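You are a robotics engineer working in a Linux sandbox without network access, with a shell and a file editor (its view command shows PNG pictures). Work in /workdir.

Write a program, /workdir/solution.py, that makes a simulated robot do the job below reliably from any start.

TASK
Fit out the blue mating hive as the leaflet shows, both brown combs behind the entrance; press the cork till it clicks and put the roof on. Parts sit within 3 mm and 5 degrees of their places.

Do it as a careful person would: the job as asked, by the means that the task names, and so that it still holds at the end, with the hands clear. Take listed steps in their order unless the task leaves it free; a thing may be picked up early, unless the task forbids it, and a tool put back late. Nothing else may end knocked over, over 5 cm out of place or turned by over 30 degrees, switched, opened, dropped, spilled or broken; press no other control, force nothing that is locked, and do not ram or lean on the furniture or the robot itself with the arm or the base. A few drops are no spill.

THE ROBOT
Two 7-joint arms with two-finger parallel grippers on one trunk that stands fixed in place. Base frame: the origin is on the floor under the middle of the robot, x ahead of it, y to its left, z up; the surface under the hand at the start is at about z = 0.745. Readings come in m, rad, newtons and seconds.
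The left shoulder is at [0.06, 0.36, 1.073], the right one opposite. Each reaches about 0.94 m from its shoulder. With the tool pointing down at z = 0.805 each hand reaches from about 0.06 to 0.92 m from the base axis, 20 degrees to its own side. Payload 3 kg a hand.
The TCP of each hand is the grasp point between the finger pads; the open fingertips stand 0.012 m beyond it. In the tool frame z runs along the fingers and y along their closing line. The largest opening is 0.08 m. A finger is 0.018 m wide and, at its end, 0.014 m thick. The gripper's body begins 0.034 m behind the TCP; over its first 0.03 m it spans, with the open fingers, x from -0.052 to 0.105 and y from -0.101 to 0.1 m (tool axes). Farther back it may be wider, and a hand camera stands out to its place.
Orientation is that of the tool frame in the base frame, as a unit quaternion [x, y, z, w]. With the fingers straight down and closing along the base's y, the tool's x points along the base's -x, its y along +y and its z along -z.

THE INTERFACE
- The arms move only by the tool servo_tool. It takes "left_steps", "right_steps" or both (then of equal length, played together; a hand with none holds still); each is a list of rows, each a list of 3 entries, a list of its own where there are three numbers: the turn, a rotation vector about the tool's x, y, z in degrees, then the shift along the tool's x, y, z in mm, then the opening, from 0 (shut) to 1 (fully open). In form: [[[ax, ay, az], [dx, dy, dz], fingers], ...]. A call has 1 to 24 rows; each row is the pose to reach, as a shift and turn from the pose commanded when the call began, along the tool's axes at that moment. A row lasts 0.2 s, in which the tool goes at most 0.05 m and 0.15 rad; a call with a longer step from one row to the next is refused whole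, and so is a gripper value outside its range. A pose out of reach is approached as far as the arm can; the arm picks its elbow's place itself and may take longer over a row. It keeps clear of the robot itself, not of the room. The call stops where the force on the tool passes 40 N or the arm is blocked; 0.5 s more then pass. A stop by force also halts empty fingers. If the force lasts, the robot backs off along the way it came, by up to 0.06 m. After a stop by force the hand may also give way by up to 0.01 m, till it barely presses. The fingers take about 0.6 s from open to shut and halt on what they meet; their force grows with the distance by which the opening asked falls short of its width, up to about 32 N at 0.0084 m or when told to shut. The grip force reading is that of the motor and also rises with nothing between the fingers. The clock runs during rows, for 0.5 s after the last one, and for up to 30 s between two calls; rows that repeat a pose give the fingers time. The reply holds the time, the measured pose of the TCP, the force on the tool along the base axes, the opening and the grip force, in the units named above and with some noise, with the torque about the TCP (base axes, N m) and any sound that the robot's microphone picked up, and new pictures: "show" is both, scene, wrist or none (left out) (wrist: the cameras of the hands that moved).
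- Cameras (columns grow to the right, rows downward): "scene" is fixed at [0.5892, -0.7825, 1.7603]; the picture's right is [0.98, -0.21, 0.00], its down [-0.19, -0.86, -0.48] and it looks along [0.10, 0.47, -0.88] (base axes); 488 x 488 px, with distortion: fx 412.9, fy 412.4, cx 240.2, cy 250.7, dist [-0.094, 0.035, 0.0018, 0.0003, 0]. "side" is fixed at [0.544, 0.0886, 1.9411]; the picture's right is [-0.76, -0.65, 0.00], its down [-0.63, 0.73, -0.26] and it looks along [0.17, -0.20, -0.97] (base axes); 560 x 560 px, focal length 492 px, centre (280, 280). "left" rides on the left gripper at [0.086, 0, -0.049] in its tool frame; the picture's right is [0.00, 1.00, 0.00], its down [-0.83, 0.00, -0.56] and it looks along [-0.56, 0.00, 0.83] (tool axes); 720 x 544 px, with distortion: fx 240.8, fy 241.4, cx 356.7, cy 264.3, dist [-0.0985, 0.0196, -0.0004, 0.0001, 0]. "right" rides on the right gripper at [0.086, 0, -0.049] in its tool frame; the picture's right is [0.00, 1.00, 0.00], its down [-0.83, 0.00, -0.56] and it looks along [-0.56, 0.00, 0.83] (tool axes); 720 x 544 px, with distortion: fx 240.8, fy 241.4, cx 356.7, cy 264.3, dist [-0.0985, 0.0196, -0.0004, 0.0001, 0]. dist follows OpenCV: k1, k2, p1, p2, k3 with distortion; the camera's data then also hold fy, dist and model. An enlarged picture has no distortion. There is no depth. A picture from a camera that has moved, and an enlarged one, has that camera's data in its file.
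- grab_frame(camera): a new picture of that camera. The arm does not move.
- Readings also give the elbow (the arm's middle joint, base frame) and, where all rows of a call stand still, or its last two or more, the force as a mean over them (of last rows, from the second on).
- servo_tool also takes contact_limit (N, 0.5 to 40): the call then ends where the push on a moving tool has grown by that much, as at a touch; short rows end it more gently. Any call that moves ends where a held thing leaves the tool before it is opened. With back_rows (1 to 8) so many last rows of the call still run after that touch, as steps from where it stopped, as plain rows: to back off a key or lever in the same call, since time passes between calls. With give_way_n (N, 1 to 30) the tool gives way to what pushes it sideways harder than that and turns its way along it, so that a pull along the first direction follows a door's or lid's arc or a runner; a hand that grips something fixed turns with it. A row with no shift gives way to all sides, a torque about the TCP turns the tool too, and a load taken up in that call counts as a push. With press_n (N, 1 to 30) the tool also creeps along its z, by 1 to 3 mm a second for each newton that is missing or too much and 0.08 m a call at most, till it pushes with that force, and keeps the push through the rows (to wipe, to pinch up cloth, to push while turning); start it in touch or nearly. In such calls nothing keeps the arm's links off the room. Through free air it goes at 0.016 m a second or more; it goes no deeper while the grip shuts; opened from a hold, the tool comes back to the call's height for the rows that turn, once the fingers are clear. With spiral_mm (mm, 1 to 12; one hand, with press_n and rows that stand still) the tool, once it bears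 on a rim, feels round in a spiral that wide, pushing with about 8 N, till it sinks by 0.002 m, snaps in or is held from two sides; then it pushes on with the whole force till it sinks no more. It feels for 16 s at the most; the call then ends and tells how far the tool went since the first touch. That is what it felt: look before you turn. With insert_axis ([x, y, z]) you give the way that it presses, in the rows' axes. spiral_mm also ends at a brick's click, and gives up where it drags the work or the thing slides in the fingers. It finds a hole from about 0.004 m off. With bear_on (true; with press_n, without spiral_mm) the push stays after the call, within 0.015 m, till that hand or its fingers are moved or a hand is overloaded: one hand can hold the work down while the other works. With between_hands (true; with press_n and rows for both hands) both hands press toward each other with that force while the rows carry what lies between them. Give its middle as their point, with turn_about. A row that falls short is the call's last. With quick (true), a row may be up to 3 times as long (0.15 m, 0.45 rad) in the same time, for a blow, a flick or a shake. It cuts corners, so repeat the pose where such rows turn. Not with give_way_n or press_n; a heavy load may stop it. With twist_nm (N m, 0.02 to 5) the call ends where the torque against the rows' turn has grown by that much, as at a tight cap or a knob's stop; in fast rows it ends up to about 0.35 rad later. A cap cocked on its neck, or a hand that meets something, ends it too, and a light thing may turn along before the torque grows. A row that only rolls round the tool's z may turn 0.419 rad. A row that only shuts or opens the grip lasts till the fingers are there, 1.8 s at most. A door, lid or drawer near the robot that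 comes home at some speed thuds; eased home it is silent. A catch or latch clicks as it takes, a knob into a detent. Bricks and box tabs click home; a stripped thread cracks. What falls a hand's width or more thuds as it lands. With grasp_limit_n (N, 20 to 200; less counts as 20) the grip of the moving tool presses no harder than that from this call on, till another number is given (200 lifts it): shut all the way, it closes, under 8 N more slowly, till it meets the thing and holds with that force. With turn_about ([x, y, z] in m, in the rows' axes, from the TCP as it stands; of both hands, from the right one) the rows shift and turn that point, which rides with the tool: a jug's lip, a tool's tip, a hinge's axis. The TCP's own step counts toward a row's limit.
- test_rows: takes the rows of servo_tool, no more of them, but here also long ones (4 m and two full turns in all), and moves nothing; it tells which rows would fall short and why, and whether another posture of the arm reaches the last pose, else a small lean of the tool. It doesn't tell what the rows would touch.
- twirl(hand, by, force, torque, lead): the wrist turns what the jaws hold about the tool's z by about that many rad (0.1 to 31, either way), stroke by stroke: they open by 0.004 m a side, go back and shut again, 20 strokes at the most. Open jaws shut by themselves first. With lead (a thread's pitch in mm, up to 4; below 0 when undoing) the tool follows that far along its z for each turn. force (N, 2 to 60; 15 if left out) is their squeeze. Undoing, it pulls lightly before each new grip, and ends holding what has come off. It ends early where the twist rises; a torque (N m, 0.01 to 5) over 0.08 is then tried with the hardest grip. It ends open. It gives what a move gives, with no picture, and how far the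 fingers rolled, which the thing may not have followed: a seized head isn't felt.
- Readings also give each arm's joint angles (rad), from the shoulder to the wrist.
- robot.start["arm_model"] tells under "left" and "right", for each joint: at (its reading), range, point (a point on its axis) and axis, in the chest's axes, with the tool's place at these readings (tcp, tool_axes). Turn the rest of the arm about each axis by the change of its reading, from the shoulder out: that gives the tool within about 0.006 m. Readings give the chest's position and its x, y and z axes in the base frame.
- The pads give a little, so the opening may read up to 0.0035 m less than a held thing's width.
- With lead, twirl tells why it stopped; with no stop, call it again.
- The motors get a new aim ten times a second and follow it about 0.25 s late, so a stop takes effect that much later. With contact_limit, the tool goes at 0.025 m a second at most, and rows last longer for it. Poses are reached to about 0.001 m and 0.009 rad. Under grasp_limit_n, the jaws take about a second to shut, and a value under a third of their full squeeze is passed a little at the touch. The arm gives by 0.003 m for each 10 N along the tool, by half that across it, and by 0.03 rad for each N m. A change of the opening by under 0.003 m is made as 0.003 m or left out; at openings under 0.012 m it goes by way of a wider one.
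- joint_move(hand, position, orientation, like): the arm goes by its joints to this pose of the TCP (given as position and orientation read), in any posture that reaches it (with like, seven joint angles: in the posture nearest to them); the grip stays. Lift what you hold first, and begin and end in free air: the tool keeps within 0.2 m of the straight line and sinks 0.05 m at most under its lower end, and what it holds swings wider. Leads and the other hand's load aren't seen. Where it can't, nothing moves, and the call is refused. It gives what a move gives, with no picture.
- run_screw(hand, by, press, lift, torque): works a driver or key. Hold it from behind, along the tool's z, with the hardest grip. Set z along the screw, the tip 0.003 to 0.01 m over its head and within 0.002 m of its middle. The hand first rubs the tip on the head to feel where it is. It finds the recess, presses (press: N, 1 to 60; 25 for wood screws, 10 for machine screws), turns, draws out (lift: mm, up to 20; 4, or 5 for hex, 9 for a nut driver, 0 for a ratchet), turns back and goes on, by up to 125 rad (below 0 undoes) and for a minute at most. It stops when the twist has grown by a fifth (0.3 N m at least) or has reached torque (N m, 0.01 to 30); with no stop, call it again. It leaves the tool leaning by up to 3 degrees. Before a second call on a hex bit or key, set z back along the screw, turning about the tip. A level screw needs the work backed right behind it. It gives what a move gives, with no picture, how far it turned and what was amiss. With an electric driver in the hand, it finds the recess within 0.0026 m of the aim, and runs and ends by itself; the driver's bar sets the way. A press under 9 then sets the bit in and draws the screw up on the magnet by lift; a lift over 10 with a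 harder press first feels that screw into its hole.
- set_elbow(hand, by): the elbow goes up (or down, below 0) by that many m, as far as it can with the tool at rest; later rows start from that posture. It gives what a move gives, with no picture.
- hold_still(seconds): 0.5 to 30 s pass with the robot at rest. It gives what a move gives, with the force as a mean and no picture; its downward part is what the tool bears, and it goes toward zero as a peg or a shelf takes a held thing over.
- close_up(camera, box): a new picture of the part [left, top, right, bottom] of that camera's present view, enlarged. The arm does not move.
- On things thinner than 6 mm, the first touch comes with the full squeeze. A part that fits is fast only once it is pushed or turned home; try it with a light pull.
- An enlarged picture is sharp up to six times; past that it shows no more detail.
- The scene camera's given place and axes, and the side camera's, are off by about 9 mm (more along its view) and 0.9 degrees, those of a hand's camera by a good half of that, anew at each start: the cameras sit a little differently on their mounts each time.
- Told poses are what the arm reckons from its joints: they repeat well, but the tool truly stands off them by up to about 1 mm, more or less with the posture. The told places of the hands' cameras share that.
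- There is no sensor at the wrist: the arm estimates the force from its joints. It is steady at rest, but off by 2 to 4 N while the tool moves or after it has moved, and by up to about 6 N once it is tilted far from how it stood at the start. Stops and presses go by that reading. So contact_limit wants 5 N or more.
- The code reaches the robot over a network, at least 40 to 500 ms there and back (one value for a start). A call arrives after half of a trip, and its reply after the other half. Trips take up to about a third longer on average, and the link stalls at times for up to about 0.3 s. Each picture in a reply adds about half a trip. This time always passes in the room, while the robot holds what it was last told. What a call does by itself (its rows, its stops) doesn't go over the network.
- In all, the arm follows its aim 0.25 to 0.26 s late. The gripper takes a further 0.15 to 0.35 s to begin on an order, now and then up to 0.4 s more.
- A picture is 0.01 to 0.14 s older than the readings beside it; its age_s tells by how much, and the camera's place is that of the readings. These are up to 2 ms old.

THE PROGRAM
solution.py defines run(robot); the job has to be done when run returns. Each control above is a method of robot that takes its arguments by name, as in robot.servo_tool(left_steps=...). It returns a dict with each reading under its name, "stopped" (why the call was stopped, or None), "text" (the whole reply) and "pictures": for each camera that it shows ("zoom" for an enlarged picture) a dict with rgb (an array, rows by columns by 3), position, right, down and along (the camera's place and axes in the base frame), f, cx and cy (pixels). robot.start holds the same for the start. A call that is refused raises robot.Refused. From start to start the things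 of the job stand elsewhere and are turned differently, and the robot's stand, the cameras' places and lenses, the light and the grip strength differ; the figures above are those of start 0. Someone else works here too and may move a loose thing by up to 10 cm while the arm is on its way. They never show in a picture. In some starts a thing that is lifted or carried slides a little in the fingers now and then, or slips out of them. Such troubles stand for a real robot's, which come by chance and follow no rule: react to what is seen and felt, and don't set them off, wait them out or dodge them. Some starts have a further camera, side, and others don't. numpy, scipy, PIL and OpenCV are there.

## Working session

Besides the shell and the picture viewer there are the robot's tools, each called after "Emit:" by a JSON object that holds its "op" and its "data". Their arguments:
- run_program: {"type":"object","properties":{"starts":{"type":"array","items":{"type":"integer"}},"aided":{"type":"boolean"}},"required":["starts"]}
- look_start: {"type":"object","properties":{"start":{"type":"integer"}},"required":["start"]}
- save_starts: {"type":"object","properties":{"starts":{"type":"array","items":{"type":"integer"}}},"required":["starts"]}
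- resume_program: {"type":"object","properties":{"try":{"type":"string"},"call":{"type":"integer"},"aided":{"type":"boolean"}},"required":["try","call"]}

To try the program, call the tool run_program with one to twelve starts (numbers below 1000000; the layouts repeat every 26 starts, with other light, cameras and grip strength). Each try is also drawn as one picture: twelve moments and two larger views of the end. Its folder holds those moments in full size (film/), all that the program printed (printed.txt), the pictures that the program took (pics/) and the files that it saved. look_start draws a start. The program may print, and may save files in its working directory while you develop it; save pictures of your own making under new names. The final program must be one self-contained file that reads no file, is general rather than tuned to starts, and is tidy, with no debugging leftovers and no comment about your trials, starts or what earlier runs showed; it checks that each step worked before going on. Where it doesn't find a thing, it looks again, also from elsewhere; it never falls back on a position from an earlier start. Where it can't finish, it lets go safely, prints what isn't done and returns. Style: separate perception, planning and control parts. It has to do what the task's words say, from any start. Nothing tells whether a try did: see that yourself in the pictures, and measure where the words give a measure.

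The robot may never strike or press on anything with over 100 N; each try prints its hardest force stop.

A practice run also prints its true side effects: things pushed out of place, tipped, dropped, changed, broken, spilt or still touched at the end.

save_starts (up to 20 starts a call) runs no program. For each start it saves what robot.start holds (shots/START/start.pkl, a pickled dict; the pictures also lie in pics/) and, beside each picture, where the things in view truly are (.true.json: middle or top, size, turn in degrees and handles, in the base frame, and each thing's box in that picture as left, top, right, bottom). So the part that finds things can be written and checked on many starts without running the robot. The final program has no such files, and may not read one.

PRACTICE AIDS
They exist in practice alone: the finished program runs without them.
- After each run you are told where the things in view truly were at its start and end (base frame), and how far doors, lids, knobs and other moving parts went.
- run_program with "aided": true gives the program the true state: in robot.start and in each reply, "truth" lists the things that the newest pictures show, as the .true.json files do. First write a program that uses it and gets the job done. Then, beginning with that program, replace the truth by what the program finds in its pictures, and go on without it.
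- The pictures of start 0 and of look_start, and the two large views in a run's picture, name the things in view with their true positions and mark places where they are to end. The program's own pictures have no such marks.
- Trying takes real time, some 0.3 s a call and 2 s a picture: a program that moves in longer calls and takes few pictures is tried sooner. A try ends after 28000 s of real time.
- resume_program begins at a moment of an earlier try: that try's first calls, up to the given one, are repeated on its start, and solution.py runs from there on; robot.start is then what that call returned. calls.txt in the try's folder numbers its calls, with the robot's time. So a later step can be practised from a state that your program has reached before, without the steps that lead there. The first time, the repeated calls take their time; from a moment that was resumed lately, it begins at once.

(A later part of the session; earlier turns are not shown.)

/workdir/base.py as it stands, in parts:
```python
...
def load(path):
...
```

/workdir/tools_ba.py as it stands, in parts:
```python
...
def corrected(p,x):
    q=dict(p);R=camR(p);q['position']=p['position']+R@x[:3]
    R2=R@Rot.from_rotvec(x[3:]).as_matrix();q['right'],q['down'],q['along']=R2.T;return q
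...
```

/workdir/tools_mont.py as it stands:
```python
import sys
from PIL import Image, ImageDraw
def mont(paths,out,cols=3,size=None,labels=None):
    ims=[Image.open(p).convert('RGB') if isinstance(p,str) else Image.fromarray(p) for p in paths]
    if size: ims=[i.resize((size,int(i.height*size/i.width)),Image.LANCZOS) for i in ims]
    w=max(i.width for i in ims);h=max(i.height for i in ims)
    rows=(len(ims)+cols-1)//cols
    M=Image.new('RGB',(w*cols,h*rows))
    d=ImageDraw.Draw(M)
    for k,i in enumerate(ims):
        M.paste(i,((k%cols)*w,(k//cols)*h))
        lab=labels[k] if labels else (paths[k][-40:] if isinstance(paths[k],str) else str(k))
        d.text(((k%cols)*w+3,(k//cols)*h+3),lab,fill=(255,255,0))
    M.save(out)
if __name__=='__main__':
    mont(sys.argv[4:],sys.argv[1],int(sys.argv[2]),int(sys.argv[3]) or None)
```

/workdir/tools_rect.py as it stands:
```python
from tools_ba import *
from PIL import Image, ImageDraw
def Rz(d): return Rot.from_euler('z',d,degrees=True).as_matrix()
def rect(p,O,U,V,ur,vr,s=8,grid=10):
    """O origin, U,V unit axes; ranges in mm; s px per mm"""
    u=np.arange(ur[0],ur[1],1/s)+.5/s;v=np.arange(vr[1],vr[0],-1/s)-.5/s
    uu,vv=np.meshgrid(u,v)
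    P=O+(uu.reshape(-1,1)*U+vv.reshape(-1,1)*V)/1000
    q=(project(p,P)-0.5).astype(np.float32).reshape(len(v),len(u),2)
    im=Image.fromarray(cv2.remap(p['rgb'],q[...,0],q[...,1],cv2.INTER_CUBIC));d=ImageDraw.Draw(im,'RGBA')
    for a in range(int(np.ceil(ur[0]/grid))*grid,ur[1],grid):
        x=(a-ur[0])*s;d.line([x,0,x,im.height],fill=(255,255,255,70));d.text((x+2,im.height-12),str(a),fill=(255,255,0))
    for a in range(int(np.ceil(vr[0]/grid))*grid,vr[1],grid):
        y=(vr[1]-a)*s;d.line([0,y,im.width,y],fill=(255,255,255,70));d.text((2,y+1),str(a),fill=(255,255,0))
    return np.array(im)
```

View /workdir/v/m.png

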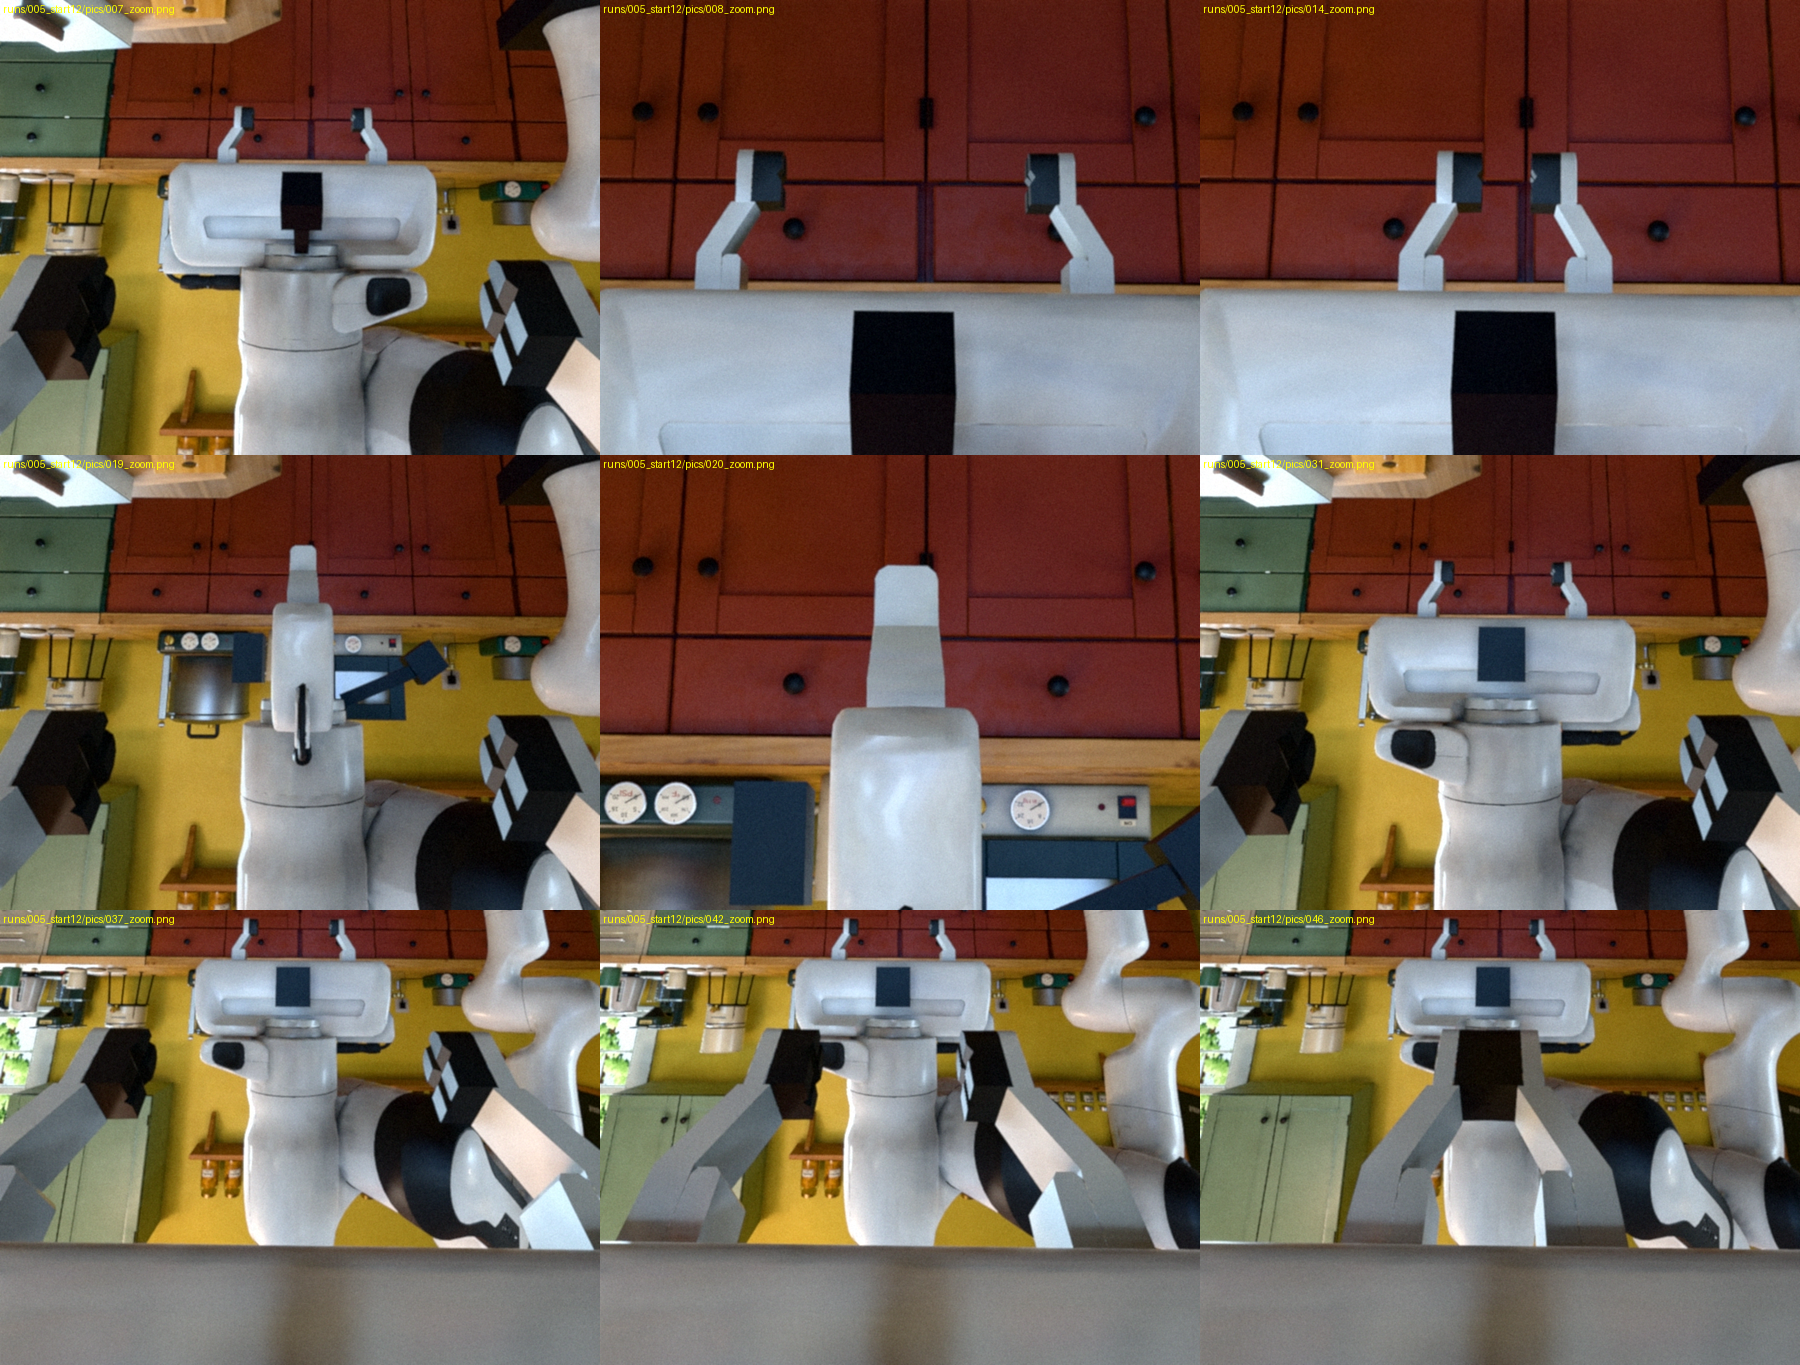

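```bash
cd /workdir; python3 - <<'EOF'
from tools_rect import *
from tools_mont import mont
import pickle
log=pickle.load(open('runs/005_start12/hand.pkl','rb'))
x=np.load('v/x12r.npy')
ims=[]
for k,ax,z in((0,1,3),(2,0,3),(0,1,4),(2,0,4)):
    p,q,w=log[k][:3];R=Rot.from_quat(q).as_matrix();pic=corrected(log[k][z],x)
    if z==3: ims.append(rect(pic,np.array(p),R[:,ax],R[:,2],(-130,130),(-200,25),3,grid=20))
    else: ims.append(rect(pic,np.array(p)+(R[:,1]*(-.054 if R[1,1]>0 else .054) if ax==0 else 0),R[:,ax],R[:,2],(-5,73) if ax else(-39,39),(-45,18),10,grid=5))
mont(ims,'v/m.png',2)
EOF
```

```text
(no output)
```

View /workdir/v/m.png

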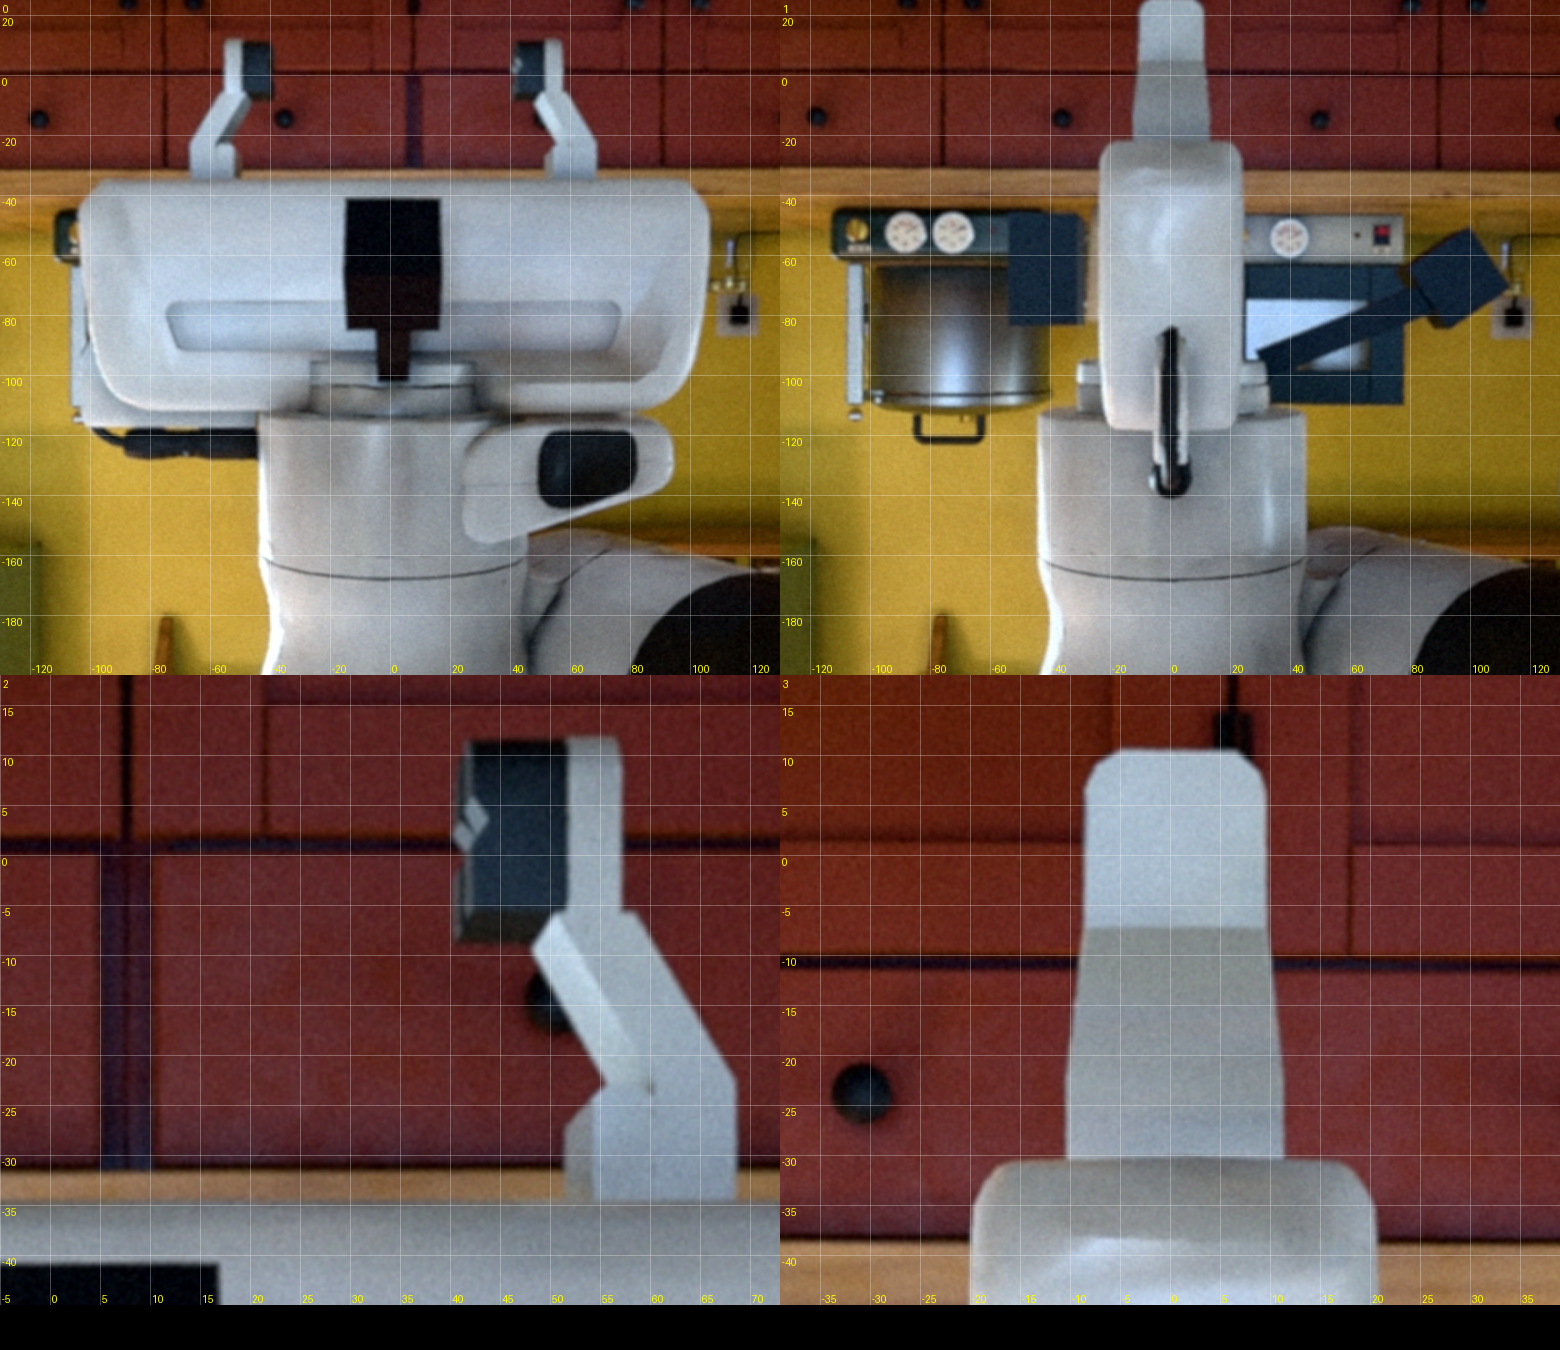

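```bash
mkdir -p /workdir/src; cd /workdir; cat > src/a_geometry.py <<'EOF'
import itertools
from dataclasses import dataclass, field

import cv2
import numpy as np
from scipy.spatial import ConvexHull
from scipy.spatial.transform import Rotation

# ======================================================================================
# Geometry: rigid poses (4 x 4, metres) and solids made of convex pieces
# ======================================================================================

MM = 0.001
DEG = np.pi / 180
EX, EY, EZ = np.eye(3)


def pose(rotation=None, position=(0, 0, 0)):
    result = np.eye(4)
    if rotation is not None:
        result[:3, :3] = rotation
    result[:3, 3] = position
    return result


def shift(x=0.0, y=0.0, z=0.0):
    return pose(None, (x, y, z))


def rot(axis, angle=1.0):
    return Rotation.from_rotvec(np.asarray(axis, float) * angle).as_matrix()


def rotvec(rotation):
    return Rotation.from_matrix(rotation[:3, :3]).as_rotvec()


def inverse(frame):
    return pose(frame[:3, :3].T, -frame[:3, :3].T @ frame[:3, 3])


def apply(frame, points):
    return np.asarray(points) @ frame[:3, :3].T + frame[:3, 3]


def moved(frame, offset):
    return pose(frame[:3, :3], frame[:3, 3] + offset)


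def unit(vector):
    vector = np.asarray(vector, float)
    return vector / np.maximum(np.linalg.norm(vector, axis=-1, keepdims=True), 1e-12)


def norm(vector):
    return float(np.linalg.norm(vector))


def angle_between(first, second):
    """The angle of the turn that takes one pose's axes into the other's."""
    return float(np.arccos(np.clip((np.sum(first[:3, :3] * second[:3, :3]) - 1) / 2, -1, 1)))


def distance(first, second):
    return norm(first[:3, 3] - second[:3, 3])


def tilt_of(frame):
    return float(np.arccos(np.clip(frame[2, 2], -1, 1)))


def yaw_of(frame):
    return float(np.arctan2(frame[1, 0] - frame[0, 1], frame[0, 0] + frame[1, 1]))


def upright(x, y, z, yaw):
    return pose(rot(EZ, yaw), (x, y, z))


def align(first, second):
    """The smallest rotation that takes one direction into another."""
    first, second = unit(first), unit(second)
    axis = np.cross(first, second)
    if norm(axis) < 1e-9:
        if first @ second > 0:
            return np.eye(3)
        axis = np.cross(first, EX if abs(first[0]) < 0.9 else EY)
    return rot(unit(axis), np.arccos(np.clip(first @ second, -1, 1)))


def between(first, second, share):
    turn = rotvec(first[:3, :3].T @ second[:3, :3])
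    return pose(first[:3, :3] @ rot(turn, share), first[:3, 3] + share * (second[:3, 3] - first[:3, 3]))


class Piece:
    """A convex solid: the hull of points given in millimetres."""

    def __init__(self, points, material):
        self.points = np.asarray(points, float) * MM
        self.material = material
        hull = ConvexHull(self.points)
        planes, face_of = [], []
        for equation in hull.equations:
            same = [k for k, plane in enumerate(planes) if np.abs(plane - equation).max() < 1e-6]
            face_of.append(same[0] if same else len(planes))
            if not same:
                planes.append(equation)
        self.normals, self.offsets = np.array(planes)[:, :3], -np.array(planes)[:, 3]
        edges = [(*np.delete(corners, k), face_of[facet], face_of[other])
                 for facet, corners in enumerate(hull.simplices)
                 for k, other in enumerate(hull.neighbors[facet]) if face_of[facet] < face_of[other]]
        self.edges = np.array(edges)
        self.centre = (self.points.min(0) + self.points.max(0)) / 2
        self.radius = np.linalg.norm(self.points - self.centre, axis=1).max()


class Solid:
    """A union of convex pieces."""

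    def __init__(self, pieces):
        self.pieces = list(pieces)
        self.points = np.vstack([piece.points for piece in self.pieces])
        self.low, self.high = self.points.min(0), self.points.max(0)
        self.centre = (self.low + self.high) / 2
        self.radius = np.linalg.norm(self.points - self.centre, axis=1).max()
        first = np.cumsum([0] + [len(piece.points) for piece in self.pieces])
        self.edge_ends = np.vstack([piece.edges[:, :2] + at for piece, at in zip(self.pieces, first)])
        self.edge_normals = np.vstack([piece.normals[piece.edges[:, 2:]] for piece in self.pieces])
        self.piece_centres = np.array([piece.centre for piece in self.pieces])
        self.piece_radii = np.array([piece.radius for piece in self.pieces])

    def wire(self, spacing):
        """Points along all edges."""
        ends = self.points[self.edge_ends]
        counts = np.ceil(np.linalg.norm(ends[:, 1] - ends[:, 0], axis=1) / spacing).astype(int) + 1
        points = np.vstack([np.linspace(a, b, n) for (a, b), n in zip(ends, counts)])
        return points[np.unique(np.round(points / (spacing / 3)), axis=0, return_index=True)[1]]

    def gap(self, points, reach):
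        """How far the nearest of these points (in the solid's frame) stands off it, up to reach."""
        points = points[np.all((points > self.low - reach) & (points < self.high + reach), axis=1)]
        least = reach
        if len(points):
            low, high = points.min(0) - reach, points.max(0) + reach
            radii = self.piece_radii[:, None]
            near = np.all((self.piece_centres + radii > low) & (self.piece_centres - radii < high), axis=1)
            for piece in itertools.compress(self.pieces, near):
                least = min(least, (points @ piece.normals.T - piece.offsets).max(1).min())
        return least


@dataclass(eq=False)
class Body:
    """A solid at a pose."""
    name: str
    solid: Solid
    pose: np.ndarray

    @property
    def middle(self):
        return apply(self.pose, self.solid.centre)

    @property
    def corners(self):
        return apply(self.pose, self.solid.points)

    def at(self, new_pose):
        return Body(self.name, self.solid, new_pose)


def cast(origin, directions, bodies):
    """First hits of unit rays: their length, the normal and material there, and the body's index."""
    count = len(directions)
    length, normal = np.full(count, np.inf), np.zeros((count, 3))
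    material, owner = np.full(count, "", object), np.full(count, -1)
    for index, body in enumerate(bodies):
        turn = body.pose[:3, :3]
        start, ways = (origin - body.pose[:3, 3]) @ turn, directions @ turn
        offsets = body.solid.piece_centres - start
        passing = (offsets ** 2).sum(1) - (ways @ offsets.T) ** 2 < body.solid.piece_radii ** 2
        for k in np.flatnonzero(passing.any(0)):
            piece, rays = body.solid.pieces[k], np.flatnonzero(passing[:, k])
            slope = ways[rays] @ piece.normals.T
            slope[np.abs(slope) < 1e-12] = 1e-12
            crossing = (piece.offsets - piece.normals @ start) / slope
            entries = np.where(slope < 0, crossing, -np.inf)
            face, entry = entries.argmax(1), entries.max(1)
            hit = (entry < np.where(slope > 0, crossing, np.inf).min(1)) & (entry > 0) & (entry < length[rays])
            rays = rays[hit]
            length[rays], normal[rays] = entry[hit], piece.normals[face[hit]] @ turn.T
            material[rays], owner[rays] = piece.material, index
    return length, normal, material, owner


def box(xs, ys, zs, material):
    return Piece(list(itertools.product(xs, ys, zs)), material)


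def bevelled(xs, ys, zs, bevel, material):
    """A box with all its edges cut off."""
    spans = [sorted(span) for span in (xs, ys, zs)]
    inner = [(low + bevel, high - bevel) for low, high in spans]
    return Piece([point for axis in range(3)
                  for point in itertools.product(*[(spans if k == axis else inner)[k] for k in range(3)])], material)


def prism(profile_xz, ys, material):
    return Piece([(x, y, z) for x, z in profile_xz for y in ys], material)


def turned(profile_rz, material, centre=(0, 0), sides=24):
    angles = np.arange(sides) * 2 * np.pi / sides
    return Piece([(centre[0] + r * np.cos(a), centre[1] + r * np.sin(a), z)
                  for r, z in profile_rz for a in angles], material)
EOF
python3 - <<'EOF'
from tools_rect import *
from tools_mont import mont
P='runs/004_start12/pics/'
x=np.load('v/x12r.npy')
def L(n,dz=-0.002):
    p=corrected(load(glob.glob(P+f'{n:03d}_*.png')[0]),x);p['position']=p['position']+[0,0,dz];return p
R=Rz(-91);O=np.array([0.698,-0.155,0.745])+R[:,1]*0.0125
ims=[rect(L(6),O+R[:,1]*.048,R[:,0],R[:,2],(0,120),(0,105),6),rect(L(4),O+R[:,1]*.048,R[:,0],R[:,2],(-120,0),(0,105),6),
rect(L(7),O-R[:,1]*.060,R[:,0],R[:,2],(-90,-10),(-10,50),9,grid=5),rect(L(7),O+R[:,2]*.006,R[:,0],R[:,1],(-90,-10),(-100,-40),9,grid=5)]
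mont(ims,'v/m.png',2)
EOF
```

```text
(no output)
```

View /workdir/v/m.png

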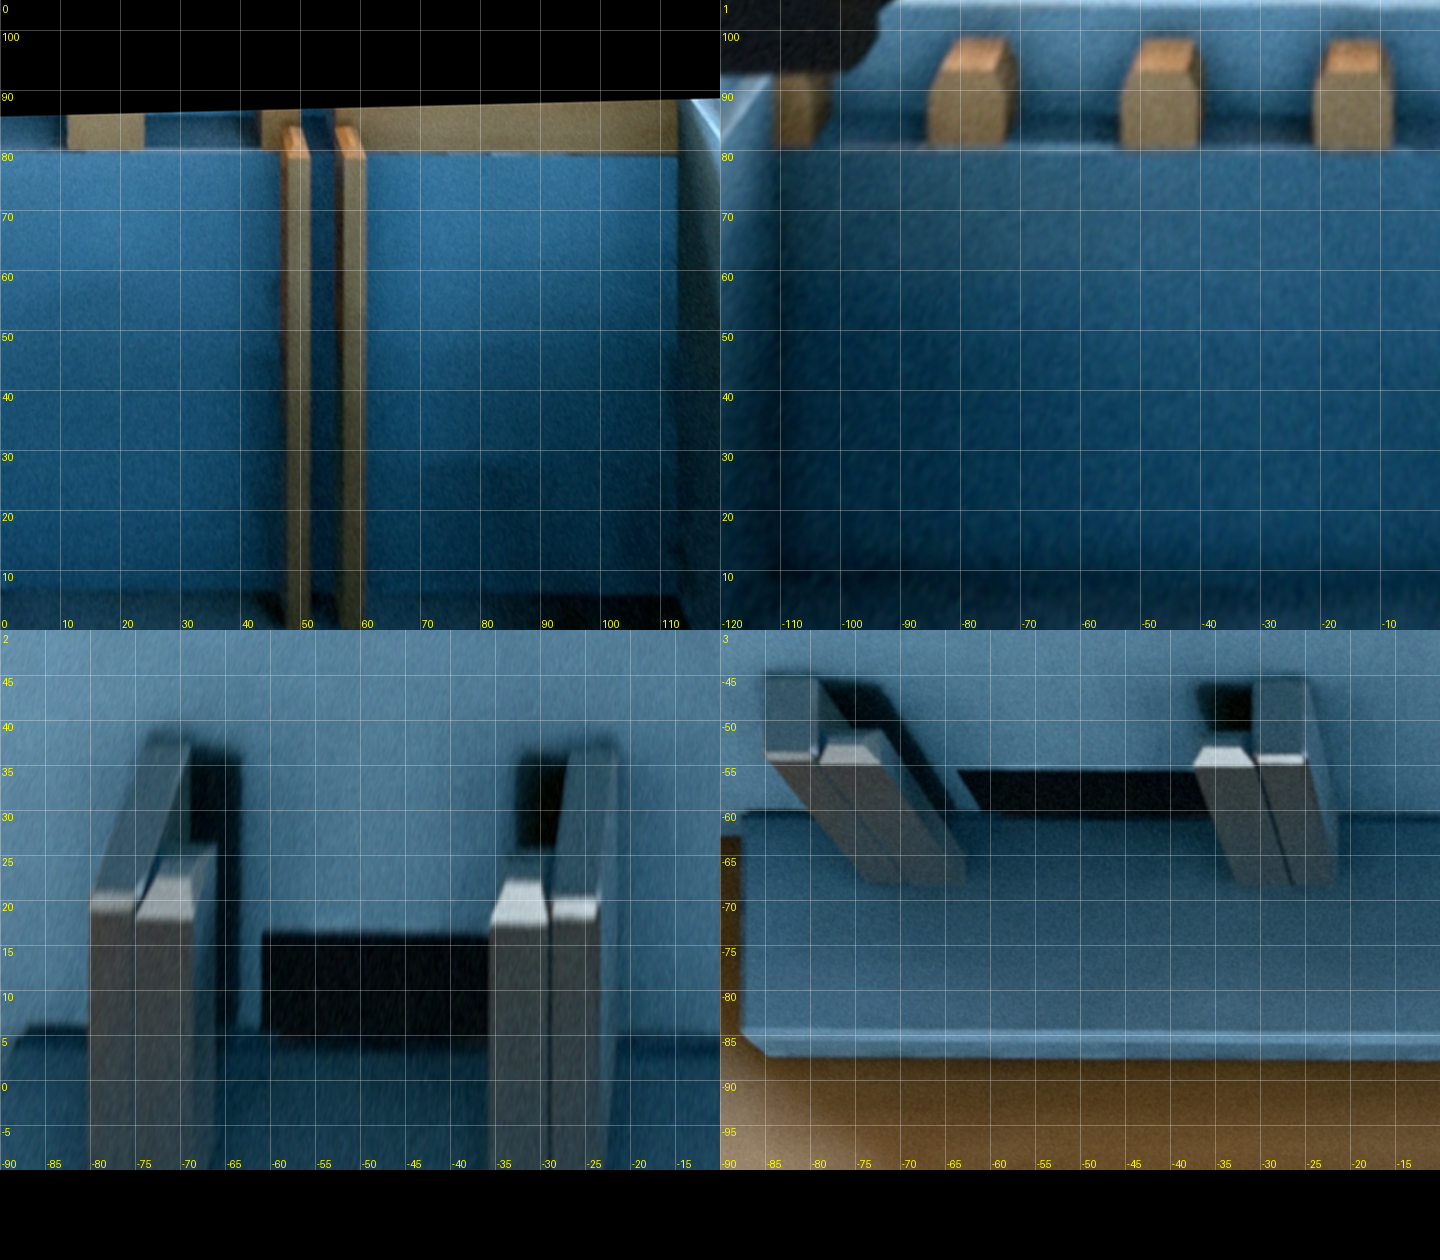

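```bash
cd /workdir; cat > src/c_fitting.py <<'EOF'
# ======================================================================================
# Perception, part 1: colours, camera views and fitting solids to the edges in pictures
# ======================================================================================


def ramp(value, start, end):
    return np.clip((value - start) / (end - start), 0, 1)


def likeness(material, rgb):
    """How much (0 to 1) each pixel looks like the material; None where colour tells nothing."""
    if material not in COLOURS:
        return None
    hue_middle, hue_spread, (saturation_from, saturation_to) = COLOURS[material]
    hsv = cv2.cvtColor(np.asarray(rgb, np.float32).reshape(-1, 1, 3), cv2.COLOR_RGB2HSV).reshape(rgb.shape)
    off = np.abs((hsv[..., 0] - hue_middle + 180) % 360 - 180)
    return (ramp(off, hue_spread * 1.3, hue_spread * 0.8) * ramp(hsv[..., 1], saturation_from, saturation_to)
            * ramp(hsv[..., 2], 8, 20))


class Mount:
    """How a camera truly sits, against its told place: a shift and a turn in its own axes."""

    def __init__(self, shift_doubt, turn_doubt):
        self.error = np.zeros(6)
        self.doubt = np.repeat([shift_doubt, turn_doubt], 3)

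    @property
    def correction(self):
        return pose(rot(self.error[3:]), self.error[:3])


class View:
    """A picture with its camera, and the robot's own parts that may stand in it."""

    def __init__(self, picture, mount, robot_parts=(), tool=None):
        self.rgb = np.asarray(picture["rgb"])[..., :3]
        left, _, right = np.linalg.svd(np.column_stack([picture[axis] for axis in ("right", "down", "along")]))
        self.told = pose(left @ right, picture["position"])
        self.focal = float(picture["f"])
        self.centre = np.array([picture["cx"], picture["cy"]], float)
        self.size = np.array(self.rgb.shape[1::-1])
        if picture.get("dist") is not None:
            lens = np.array([[self.focal, 0, self.centre[0] - 0.5],
                             [0, picture.get("fy", self.focal), self.centre[1] - 0.5], [0, 0, 1]])
            plain = lens.copy()
            plain[1, 1] = self.focal
            self.rgb = cv2.undistort(self.rgb, lens, np.asarray(picture["dist"], float), None, plain)
        self.smooth = cv2.GaussianBlur(self.rgb.astype(np.float32), (0, 0), 0.8)
        self.mount, self.robot_parts, self.tool = mount, list(robot_parts), tool
        self.masks = {}

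    @property
    def camera(self):
        return self.told @ self.mount.correction

    def mask(self, material):
        if material not in self.masks:
            self.masks[material] = likeness(material, self.smooth)
        return self.masks[material]

    def project(self, points):
        local = apply(inverse(self.camera), points)
        return self.focal * local[..., :2] / np.maximum(local[..., 2:], 1e-3) + self.centre

    def rays(self, pixels):
        flat = (np.asarray(pixels, float) - self.centre) / self.focal
        return unit(np.concatenate([flat, np.ones(flat.shape[:-1] + (1,))], axis=-1)) @ self.camera[:3, :3].T

    def on_level(self, pixels, height):
        rays, origin = self.rays(pixels), self.camera[:3, 3]
        return origin + rays * (height - origin[2]) / np.minimum(rays[..., 2:], -1e-3)

    def inside(self, pixels, margin=0):
        return np.all((pixels > margin) & (pixels < self.size - margin), axis=-1)

    def sample(self, image, pixels):
        grid = (pixels.reshape(-1, 1, 2) - 0.5).astype(np.float32)
        values = [cv2.remap(image, part, None, cv2.INTER_LINEAR, borderMode=cv2.BORDER_REPLICATE)
                  for part in np.array_split(grid, len(grid) // 30000 + 1)]
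        return np.concatenate(values).reshape(pixels.shape[:-1] + image.shape[2:])

    def pixel_size(self, point):
        return max(apply(inverse(self.camera), point)[2], 0.02) / self.focal


@dataclass
class Outline:
    """Points on those edges of a body that a view should show."""
    local: np.ndarray        # in the body's frame
    normal: np.ndarray       # across the edge, in the picture
    materials: np.ndarray    # on the edge's two sides
    own: np.ndarray          # whether each side is the body itself
    edge: np.ndarray
    share: np.ndarray

    def select(self, chosen):
        return Outline(*(values[chosen] for values in vars(self).values()))


def outline(body, view, others, count=350):
    solid, eye = body.solid, view.camera[:3, 3]
    ends = solid.points[solid.edge_ends]
    facing = np.einsum("esk,ek->es", solid.edge_normals, apply(inverse(body.pose), eye) - ends.mean(1)) > 0
    gentle = (solid.edge_normals[:, 0] * solid.edge_normals[:, 1]).sum(1) > 0.9
    ahead = (apply(inverse(view.camera) @ body.pose, ends)[..., 2] > 0.01).all(1)
    edges = np.flatnonzero(np.where(gentle, facing[:, 0] != facing[:, 1], facing.any(1)) & ahead)
    tips = view.project(apply(body.pose, ends[edges]))
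    lengths = np.minimum(np.linalg.norm(tips[:, 1] - tips[:, 0], axis=1), 3000)
    counts = np.where(lengths < 3, 0, np.ceil(lengths / max(4.0, lengths.sum() / (3 * count)))).astype(int)
    which = np.repeat(np.arange(len(edges)), counts)
    share = (np.arange(len(which)) - np.repeat(np.cumsum(counts) - counts, counts) + 0.5) / counts[which]
    edge = edges[which]
    local = ends[edge, 0] + share[:, None] * (ends[edge, 1] - ends[edge, 0])
    normal = unit(tips[which, 1] - tips[which, 0]) @ np.array([[0.0, 1], [-1, 0]])
    points = apply(body.pose, local)
    pixels = view.project(points)
    seen = view.inside(pixels, 4)
    local, normal, edge, share, points, pixels = (x[seen] for x in (local, normal, edge, share, points, pixels))

    sides = np.concatenate([pixels - 0.3 * normal, pixels + 0.3 * normal])
    hits = cast(eye, view.rays(sides), [body, *others, *view.robot_parts])
    length, face, material, owner = (x.reshape(2, len(pixels), *x.shape[1:]).swapaxes(0, 1) for x in hits)
    behind = np.minimum(length, 9.0) - np.linalg.norm(points - eye, axis=1)[:, None]
    slack = 0.6 * MM + 2 * view.pixel_size(body.middle)
    visible = ((owner == 0) & (np.abs(behind) < slack)).any(1) & (behind > -slack).all(1)
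    real = ((material[:, 0] != material[:, 1]) | ((face[:, 0] * face[:, 1]).sum(1) < 0.9)
            | (behind.max(1) > 2 * slack))
    clear = (material != "robot").all(1) | (body.name == "gripper")
    return Outline(local, normal, material, owner == 0, edge, share).select(visible & real & clear)


def find_edges(view, pixels, shape, reach):
    """Search across each expected edge; gives how far off (px) the likeliest edge lies, and how plain it is."""
    steps = np.arange(-int(reach) - 4, int(reach) + 5)
    along = shape.normal @ np.array([[0.0, 1], [-1, 0]])
    grid = pixels[:, None] + steps[:, None] * shape.normal[:, None]
    profile = sum(view.sample(view.smooth, grid + side * along[:, None]) for side in (-1.5, 0, 1.5)) / 3
    slope = np.linalg.norm(profile[:, 2:] - profile[:, :-2], axis=2) / 2
    contrast = slope / np.sqrt(profile[:, 1:-1].max(2) + 20) * 12
    peak = (slope[:, 2:-2] >= slope[:, 1:-3]) & (slope[:, 2:-2] > slope[:, 3:-1])
    strength = np.where(peak & view.inside(grid[:, 3:-3], 2), contrast[:, 2:-2], 0)
    plainness = ramp(strength, 1.0, 4.0)
    for material in set(shape.materials.ravel()):
        rows = np.flatnonzero((shape.materials == material).any(1))
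        like = likeness(material, profile[rows])
        if like is not None:
            before, after = np.maximum(like[:, :-6], like[:, 1:-5]), np.maximum(like[:, 5:-1], like[:, 6:])
            expected = shape.materials[rows] == material
            for side, seen in enumerate((before, after)):
                plainness[rows] *= np.where(expected[:, side, None], 0.1 + 0.9 * seen, 1 - 0.7 * seen)
    score = plainness * np.minimum(strength, 25) ** 0.4 * np.exp(-0.5 * (steps[3:-3] / (0.7 * reach)) ** 2)
    rows, best = np.arange(len(pixels)), score.argmax(1)
    left, middle, right = (slope[rows, best + k] for k in (1, 2, 3))
    fraction = np.clip(0.5 * (left - right) / np.minimum(left - 2 * middle + right, -1e-6), -0.5, 0.5)
    return steps[best + 3] + fraction, plainness[rows, best]


@dataclass
class Estimate:
    """A body being fitted: the pose expected of it and how far it may stand off that (shift, turn)."""
    body: Body
    doubt: np.ndarray
    axes: np.ndarray = field(default_factory=lambda: np.eye(3))
    views: list = None
    support: float = 0.0
    points: int = 0
    spread: np.ndarray = None

    def __post_init__(self):
        self.expected = self.body.pose.copy()
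        self.body = self.body.at(self.body.pose.copy())


def doubt(xy_mm, z_mm, tilt_deg, yaw_deg):
    return np.array([xy_mm * MM, xy_mm * MM, z_mm * MM, tilt_deg * DEG, tilt_deg * DEG, yaw_deg * DEG])


def edge_equations(view, body, shape, targets):
    """Residuals (px) of outline points against found edges, with derivatives by body pose and camera mount."""
    camera, points = view.camera, apply(body.pose, shape.local)
    local = apply(inverse(camera), points)
    residual = ((view.project(points) - targets) * shape.normal).sum(1)
    flat = local[:, :2] / local[:, 2:]
    by_local = np.column_stack([shape.normal, -(shape.normal * flat).sum(1)]) * view.focal / local[:, 2:]
    by_point = by_local @ camera[:3, :3].T
    by_body = np.hstack([by_point, np.cross(points - body.middle, by_point)])
    return residual, by_body, -np.hstack([by_local, np.cross(local, by_local)])


def fit(estimates, views, others=(), reaches_mm=(4, 2, 1, 0.6), mounts=(), count=350):
    """Move the bodies (and the given camera mounts) till their edges lie on those in the views."""
    size = 6 * (len(estimates) + len(mounts))
    for reach_mm in reaches_mm:
        matches = []
        for index, estimate in enumerate(estimates):
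            body = estimate.body
            around = [e.body for e in estimates if e is not estimate] + [o for o in others if o.name != body.name]
            for view in estimate.views or views:
                shape = outline(body, view, around, count)
                if len(shape.local):
                    reach = float(np.clip(reach_mm * MM / view.pixel_size(body.middle), 2.5, 60))
                    pixels = view.project(apply(body.pose, shape.local))
                    offset, weight = find_edges(view, pixels, shape, reach)
                    matches.append((index, view, shape, pixels + offset[:, None] * shape.normal, weight, reach))
        for tolerance in (0.6, 0.4, 0.3, 0.25):
            normal, gradient = np.zeros((size, size)), np.zeros(size)
            for index, view, shape, targets, weight, reach in matches:
                residual, by_body, by_mount = edge_equations(view, estimates[index].body, shape, targets)
                jacobian = np.zeros((len(residual), size))
                jacobian[:, 6 * index:6 * index + 6] = by_body
                if view.mount in mounts:
                    at = 6 * (len(estimates) + list(mounts).index(view.mount))
                    jacobian[:, at:at + 6] = by_mount
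                scale = max(tolerance * reach, 0.8)
                weights = weight / (1 + (residual / scale) ** 2) ** 2 / (2 * scale) ** 2
                normal += jacobian.T @ (jacobian * weights[:, None])
                gradient += jacobian.T @ (residual * weights)
            for index, estimate in enumerate(estimates):
                block, axes = slice(6 * index, 6 * index + 6), np.kron(np.eye(2), estimate.axes)
                stiffness = axes @ np.diag(estimate.doubt ** -2.0) @ axes.T
                body = estimate.body
                off = np.r_[body.middle - apply(estimate.expected, body.solid.centre),
                            rotvec(body.pose[:3, :3] @ estimate.expected[:3, :3].T)]
                normal[block, block] += stiffness
                gradient[block] += stiffness @ off
            for index, mount in enumerate(mounts, len(estimates)):
                block = slice(6 * index, 6 * index + 6)
                normal[block, block] += np.diag(mount.doubt ** -2.0)
                gradient[block] += mount.error / mount.doubt ** 2
            step = -np.linalg.solve(normal, gradient).reshape(-1, 6)
            for estimate, change in zip(estimates, step):
                middle = estimate.body.middle
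                estimate.body.pose = pose(rot(change[3:]), middle + change[:3]) @ shift(*-middle) @ estimate.body.pose
            for mount, change in zip(mounts, step[len(estimates):]):
                mount.error = mount.error + change
    spreads = np.sqrt(np.diag(np.linalg.inv(normal))).reshape(-1, 6)
    for index, estimate in enumerate(estimates):
        agreed, total = 0.0, 0
        for owner, view, shape, targets, weight, _ in matches:
            if owner == index:
                residual = edge_equations(view, estimate.body, shape, targets)[0]
                limit = max(1.3, 0.45 * MM / view.pixel_size(estimate.body.middle))
                agreed, total = agreed + (weight * (np.abs(residual) < limit)).sum(), total + len(residual)
        estimate.support, estimate.points, estimate.spread = agreed / max(total, 1), total, spreads[index]
    return matches
EOF
cat > dev.py <<'EOF'
"""development helpers: load the source parts, draw overlays, fit shape parameters"""
import glob,json,os,pickle,sys,time
from PIL import Image, ImageDraw
from tools_mont import mont
for _f in sorted(glob.glob('/workdir/src/*.py')): exec(compile(open(_f).read(),_f,'exec'))
from base import load
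np.set_printoptions(suppress=True,linewidth=170,precision=3)
TOLD=pose(np.array([[0,1,0],[-0.8269,0,-0.5623],[-0.5623,0,0.8269]]).T,(0.086,0,-0.0485))
def picview(path,mount,opening=0.08):
    v=View(load(path),mount)
    v.tool=v.told@inverse(TOLD)
    if opening is not None: v.robot_parts=[Body('gripper',gripper_solid(opening),v.tool)]
    return v
def draw(view,bodies,others=(),scale=1,edges=True,crop=False):
    im=cv2.resize(view.rgb,None,fx=scale,fy=scale,interpolation=cv2.INTER_CUBIC).copy();allp=[]
    for b in bodies:
        s=outline(b,view,[o for o in list(bodies)+list(others) if o is not b and o.name!=b.name],1500)
        if not len(s.local): continue
        px=view.project(apply(b.pose,s.local));allp.append(px)
        off,w=find_edges(view,px,s,3)
        for p,o,ww in zip(px,off,w):
            c=(0,255,0) if abs(o)<1.3 and ww>0.3 else (255,0,255)
            cv2.circle(im,tuple(int(round(a*16)) for a in (p*scale-0.5)),12,c,-1,cv2.LINE_AA,4)
    if crop and allp:
        a=np.vstack(allp)*scale;lo=np.maximum(a.min(0)-20,0).astype(int);hi=(a.max(0)+20).astype(int);im=im[lo[1]:hi[1],lo[0]:hi[0]]
    return im
def fit_shape(build,params,items,mounts=(),free=None,reaches=(2,1.5,1,0.7,0.5,0.5),sd=3):
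    """items: list of (Estimate, views, others); all share the solid build(params)"""
    free=free or list(params);p0=dict(params);params=dict(params)
    for reach_mm in reaches:
        solid=build(params);D=[]
        for k in free:
            q=dict(params);q[k]+=0.01;D.append((build(q).points-solid.points)/0.01)
        D=np.array(D);n=len(free);size=n+6*len(items)+6*len(mounts);M=[]
        for i,(e,views,others) in enumerate(items):
            e.body.solid=solid
            for v in views:
                s=outline(e.body,v,others,1200)
                if not len(s.local):continue
                reach=max(2.5,reach_mm*MM/v.pixel_size(e.body.middle));px=v.project(apply(e.body.pose,s.local))
                off,w=find_edges(v,px,s,reach);en=solid.edge_ends[s.edge]
                dl=D[:,en[:,0]]*(1-s.share)[None,:,None]+D[:,en[:,1]]*s.share[None,:,None]
                M.append((i,v,s,px+off[:,None]*s.normal,w,reach,dl))
        for it in range(5):
            N=np.zeros((size,size));g=np.zeros(size)
            for i,v,s,t,w,reach,dl in M:
                b=items[i][0].body;r,jb,jm=edge_equations(v,b,s,t);J=np.zeros((len(r),size))
                J[:,:n]=np.einsum('pnk,nk->np',dl,jb[:,:3]@b.pose[:3,:3]);J[:,n+6*i:n+6*i+6]=jb
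                if v.mount in mounts: a=n+6*len(items)+6*list(mounts).index(v.mount);J[:,a:a+6]=jm
                sc=max(0.4*reach,1);W=w/(1+(r/sc)**2)**2/(2*sc)**2;N+=J.T@(J*W[:,None]);g+=J.T@(r*W)
            N[:n,:n]+=np.eye(n)/sd**2;g[:n]+=np.array([params[k]-p0[k] for k in free])/sd**2
            for i,(e,_,_) in enumerate(items):
                bl=slice(n+6*i,n+6*i+6);ax=np.kron(np.eye(2),e.axes);S=ax@np.diag(e.doubt**-2.)@ax.T
                off=np.r_[e.body.middle-apply(e.expected,e.body.solid.centre),rotvec(e.body.pose[:3,:3]@e.expected[:3,:3].T)]
                N[bl,bl]+=S;g[bl]+=S@off
            for i,m in enumerate(mounts):
                bl=slice(n+6*len(items)+6*i,n+6*len(items)+6*i+6);N[bl,bl]+=np.diag(m.doubt**-2.);g[bl]+=m.error/m.doubt**2
            st=-np.linalg.solve(N,g)
            for k,d in zip(free,st):params[k]+=d
            for m in M: m[2].local=m[2].local+np.einsum('pnk,p->nk',m[6],st[:n])
            for (e,_,_),c in zip(items,st[n:].reshape(-1,6)):
                mid=e.body.middle;e.body.pose=pose(rot(c[3:]),mid+c[:3])@shift(*-mid)@e.body.pose
            for m,c in zip(mounts,st[n+6*len(items):].reshape(-1,6)):m.error=m.error+c
    sds=np.sqrt(np.diag(np.linalg.inv(N)))
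    print(', '.join(f'{k}={params[k]:.2f}({s:.2f})' for k,s in zip(free,sds)))
    for e,_,_ in items: e.body.solid=build(params)
    return params
def show(T): return f'{(T[:3,3]*1000).round(1)} yaw {yaw_of(T)/DEG:.2f} tilt {tilt_of(T)/DEG:.2f}'
def showm(m): return f'{(m.error[:3]*1000).round(2)} {(m.error[3:]/DEG).round(3)}'
EOF
cat > src/b_models.py <<'EOF'
COLOURS={"blue":(205,28,(0.10,0.22)),"red":(2,11,(0.55,0.72)),"purple":(275,28,(0.35,0.55)),"green":(130,35,(0.3,0.45)),
 "yellow":(50,10,(0.55,0.7)),"orange":(29,11,(0.72,0.85))}
def gripper_solid(opening):
    half=opening/2/MM
    pieces=[box((-21,21),(-102,102),(-36,-112),"robot")]
    for s in(-1,1):
        pieces+=[box((-9.3,9.3),(s*half,s*(half+15.5)),(-7.5,11.8),"robot"),
         Piece([(x*w,s*(half+y),z) for x in(-1,1) for w,y,z in((9.5,5,-7),(9.5,17,-6),(11,13,-23),(11,27,-23))],"robot"),
         box((-11,11),(s*(half+10),s*(half+27)),(-23,-36),"robot")]
    return Solid(pieces)
EOF
cat > f_hive.py <<'EOF'
from dev import *
def hive(p):
    P=type('P',(),p);pc=[box((-P.L,P.L),(-P.W,P.W),(0,P.floor),'blue'),box((P.ex-P.lw,P.ex+P.lw),(-P.ly,-P.W),(P.lz0,P.lz),'blue')]
    for s in(-1,1):
        pc+=[box((-P.L,P.L),(s*P.wi,s*P.W),(0,P.ledge),'blue'),box((-P.L,P.L),(s*P.wr,s*P.W),(0,100),'blue'),
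             box((s*P.li,s*P.L),(-P.W,P.W),(0,P.endz),'blue'),box((s*P.lr,s*P.L),(-P.W,P.W),(0,100),'blue')]
        ys=(s*P.wi,s*P.wr)
        def sp(a,b,ta,tb): return prism([(a,P.ledge),(b,P.ledge),(a,P.sz1),(b,P.sz1),(a+ta,P.sz),(b-tb,P.sz)],ys,'wood')
        for k in range(4):
            c=P.s0+k*P.pitch;pc.append(sp(c-P.sw,c+P.sw,P.tp,P.tp))
        pc+=[sp(-P.li,P.s0-P.pitch+P.sw,0,P.tp),sp(P.s0+4*P.pitch-P.sw,P.gx-P.gs,P.tp,P.tp),sp(P.gx+P.gs,P.li,P.tp,0)]
        for t in(-1,1):
            pc.append(box((P.gx+t*P.gs,P.gx+t*P.go),(s*P.gy,s*P.wi),(P.floor,P.gz),'wood'))
        pc+=[box((P.ex+s*P.ei,P.ex+s*P.eo),(-P.ey,-P.W),(P.lz,P.ez),'steel'),box((P.ex+s*P.el,P.ex+s*P.ei),(-P.ey,-P.eyi),(P.lz,P.ez),'steel')]
    return Solid(pc)
H=dict(L=119,W=60,floor=6,ex=-47,lw=35,ly=85,lz0=2,lz=6,wi=48,wr=55,ledge=80,li=112,lr=114,endz=93,sz1=88,sz=93,s0=-79,pitch=32,sw=6.5,tp=2,gx=53.5,gs=2.5,go=6.5,gy=44,gz=80,ei=20.5,eo=25,el=15.5,ey=68,eyi=65,ez=36)
if __name__=='__main__':
    m=Mount(5*MM,0.6*DEG);m.error=np.load('v/x12r.npy')
    P='runs/004_start12/pics/'
    V=[picview(P+f'{n:03d}_zoom.png',m) for n in(4,5,6,7,9,11,13,15,16,17,20,21,22,23,25,27,28,29)]
    R=rot(EZ,-91*DEG);e=Estimate(Body('hive',hive(H),pose(R,np.array([0.698,-0.155,0.745])+R[:,1]*0.0125)),doubt(20,0.05,0.02,10))
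    t=time.time();fit([e],V,reaches_mm=(4,3,2,1),mounts=[m]);print(time.time()-t,show(e.body.pose),showm(m),e.support)
    H=fit_shape(hive,H,[(e,V,[])],[m]);print(show(e.body.pose),showm(m));np.save('v/m12r.npy',m.error)
    mont([draw(V[i],[e.body]) for i in(0,3,5,8)],'v/m.png',2)
EOF
python3 f_hive.py
```

```text
0.34491825103759766 [ 709.1 -155.2  745. ] yaw -91.68 tilt 0.02 [ 1.28 -3.18 -4.33] [ 0.667 -0.247 -0.252] 0.6058617
L=119.13(0.03), W=59.66(0.02), floor=8.90(0.31), ex=-46.80(0.07), lw=34.83(0.17), ly=85.08(0.05), lz0=0.68(0.30), lz=6.78(0.22), wi=47.93(0.02), wr=54.95(0.02), ledge=81.57(0.05), li=111.54(0.04), lr=114.49(0.04), endz=94.75(0.07), sz1=90.52(0.10), sz=94.57(0.05), s0=-79.02(0.03), pitch=32.02(0.01), sw=6.28(0.02), tp=2.01(0.03), gx=52.10(0.05), gs=2.73(0.04), go=6.31(0.05), gy=41.97(0.04), gz=83.32(0.16), ei=21.37(0.18), eo=25.62(0.10), el=15.31(0.12), ey=68.04(0.08), eyi=64.65(0.10), ez=38.41(0.23)
[ 709.3 -155.3  745. ] yaw -91.62 tilt 0.05 [ 2.16 -2.69 -4.7 ] [ 0.648 -0.424 -0.359]
```

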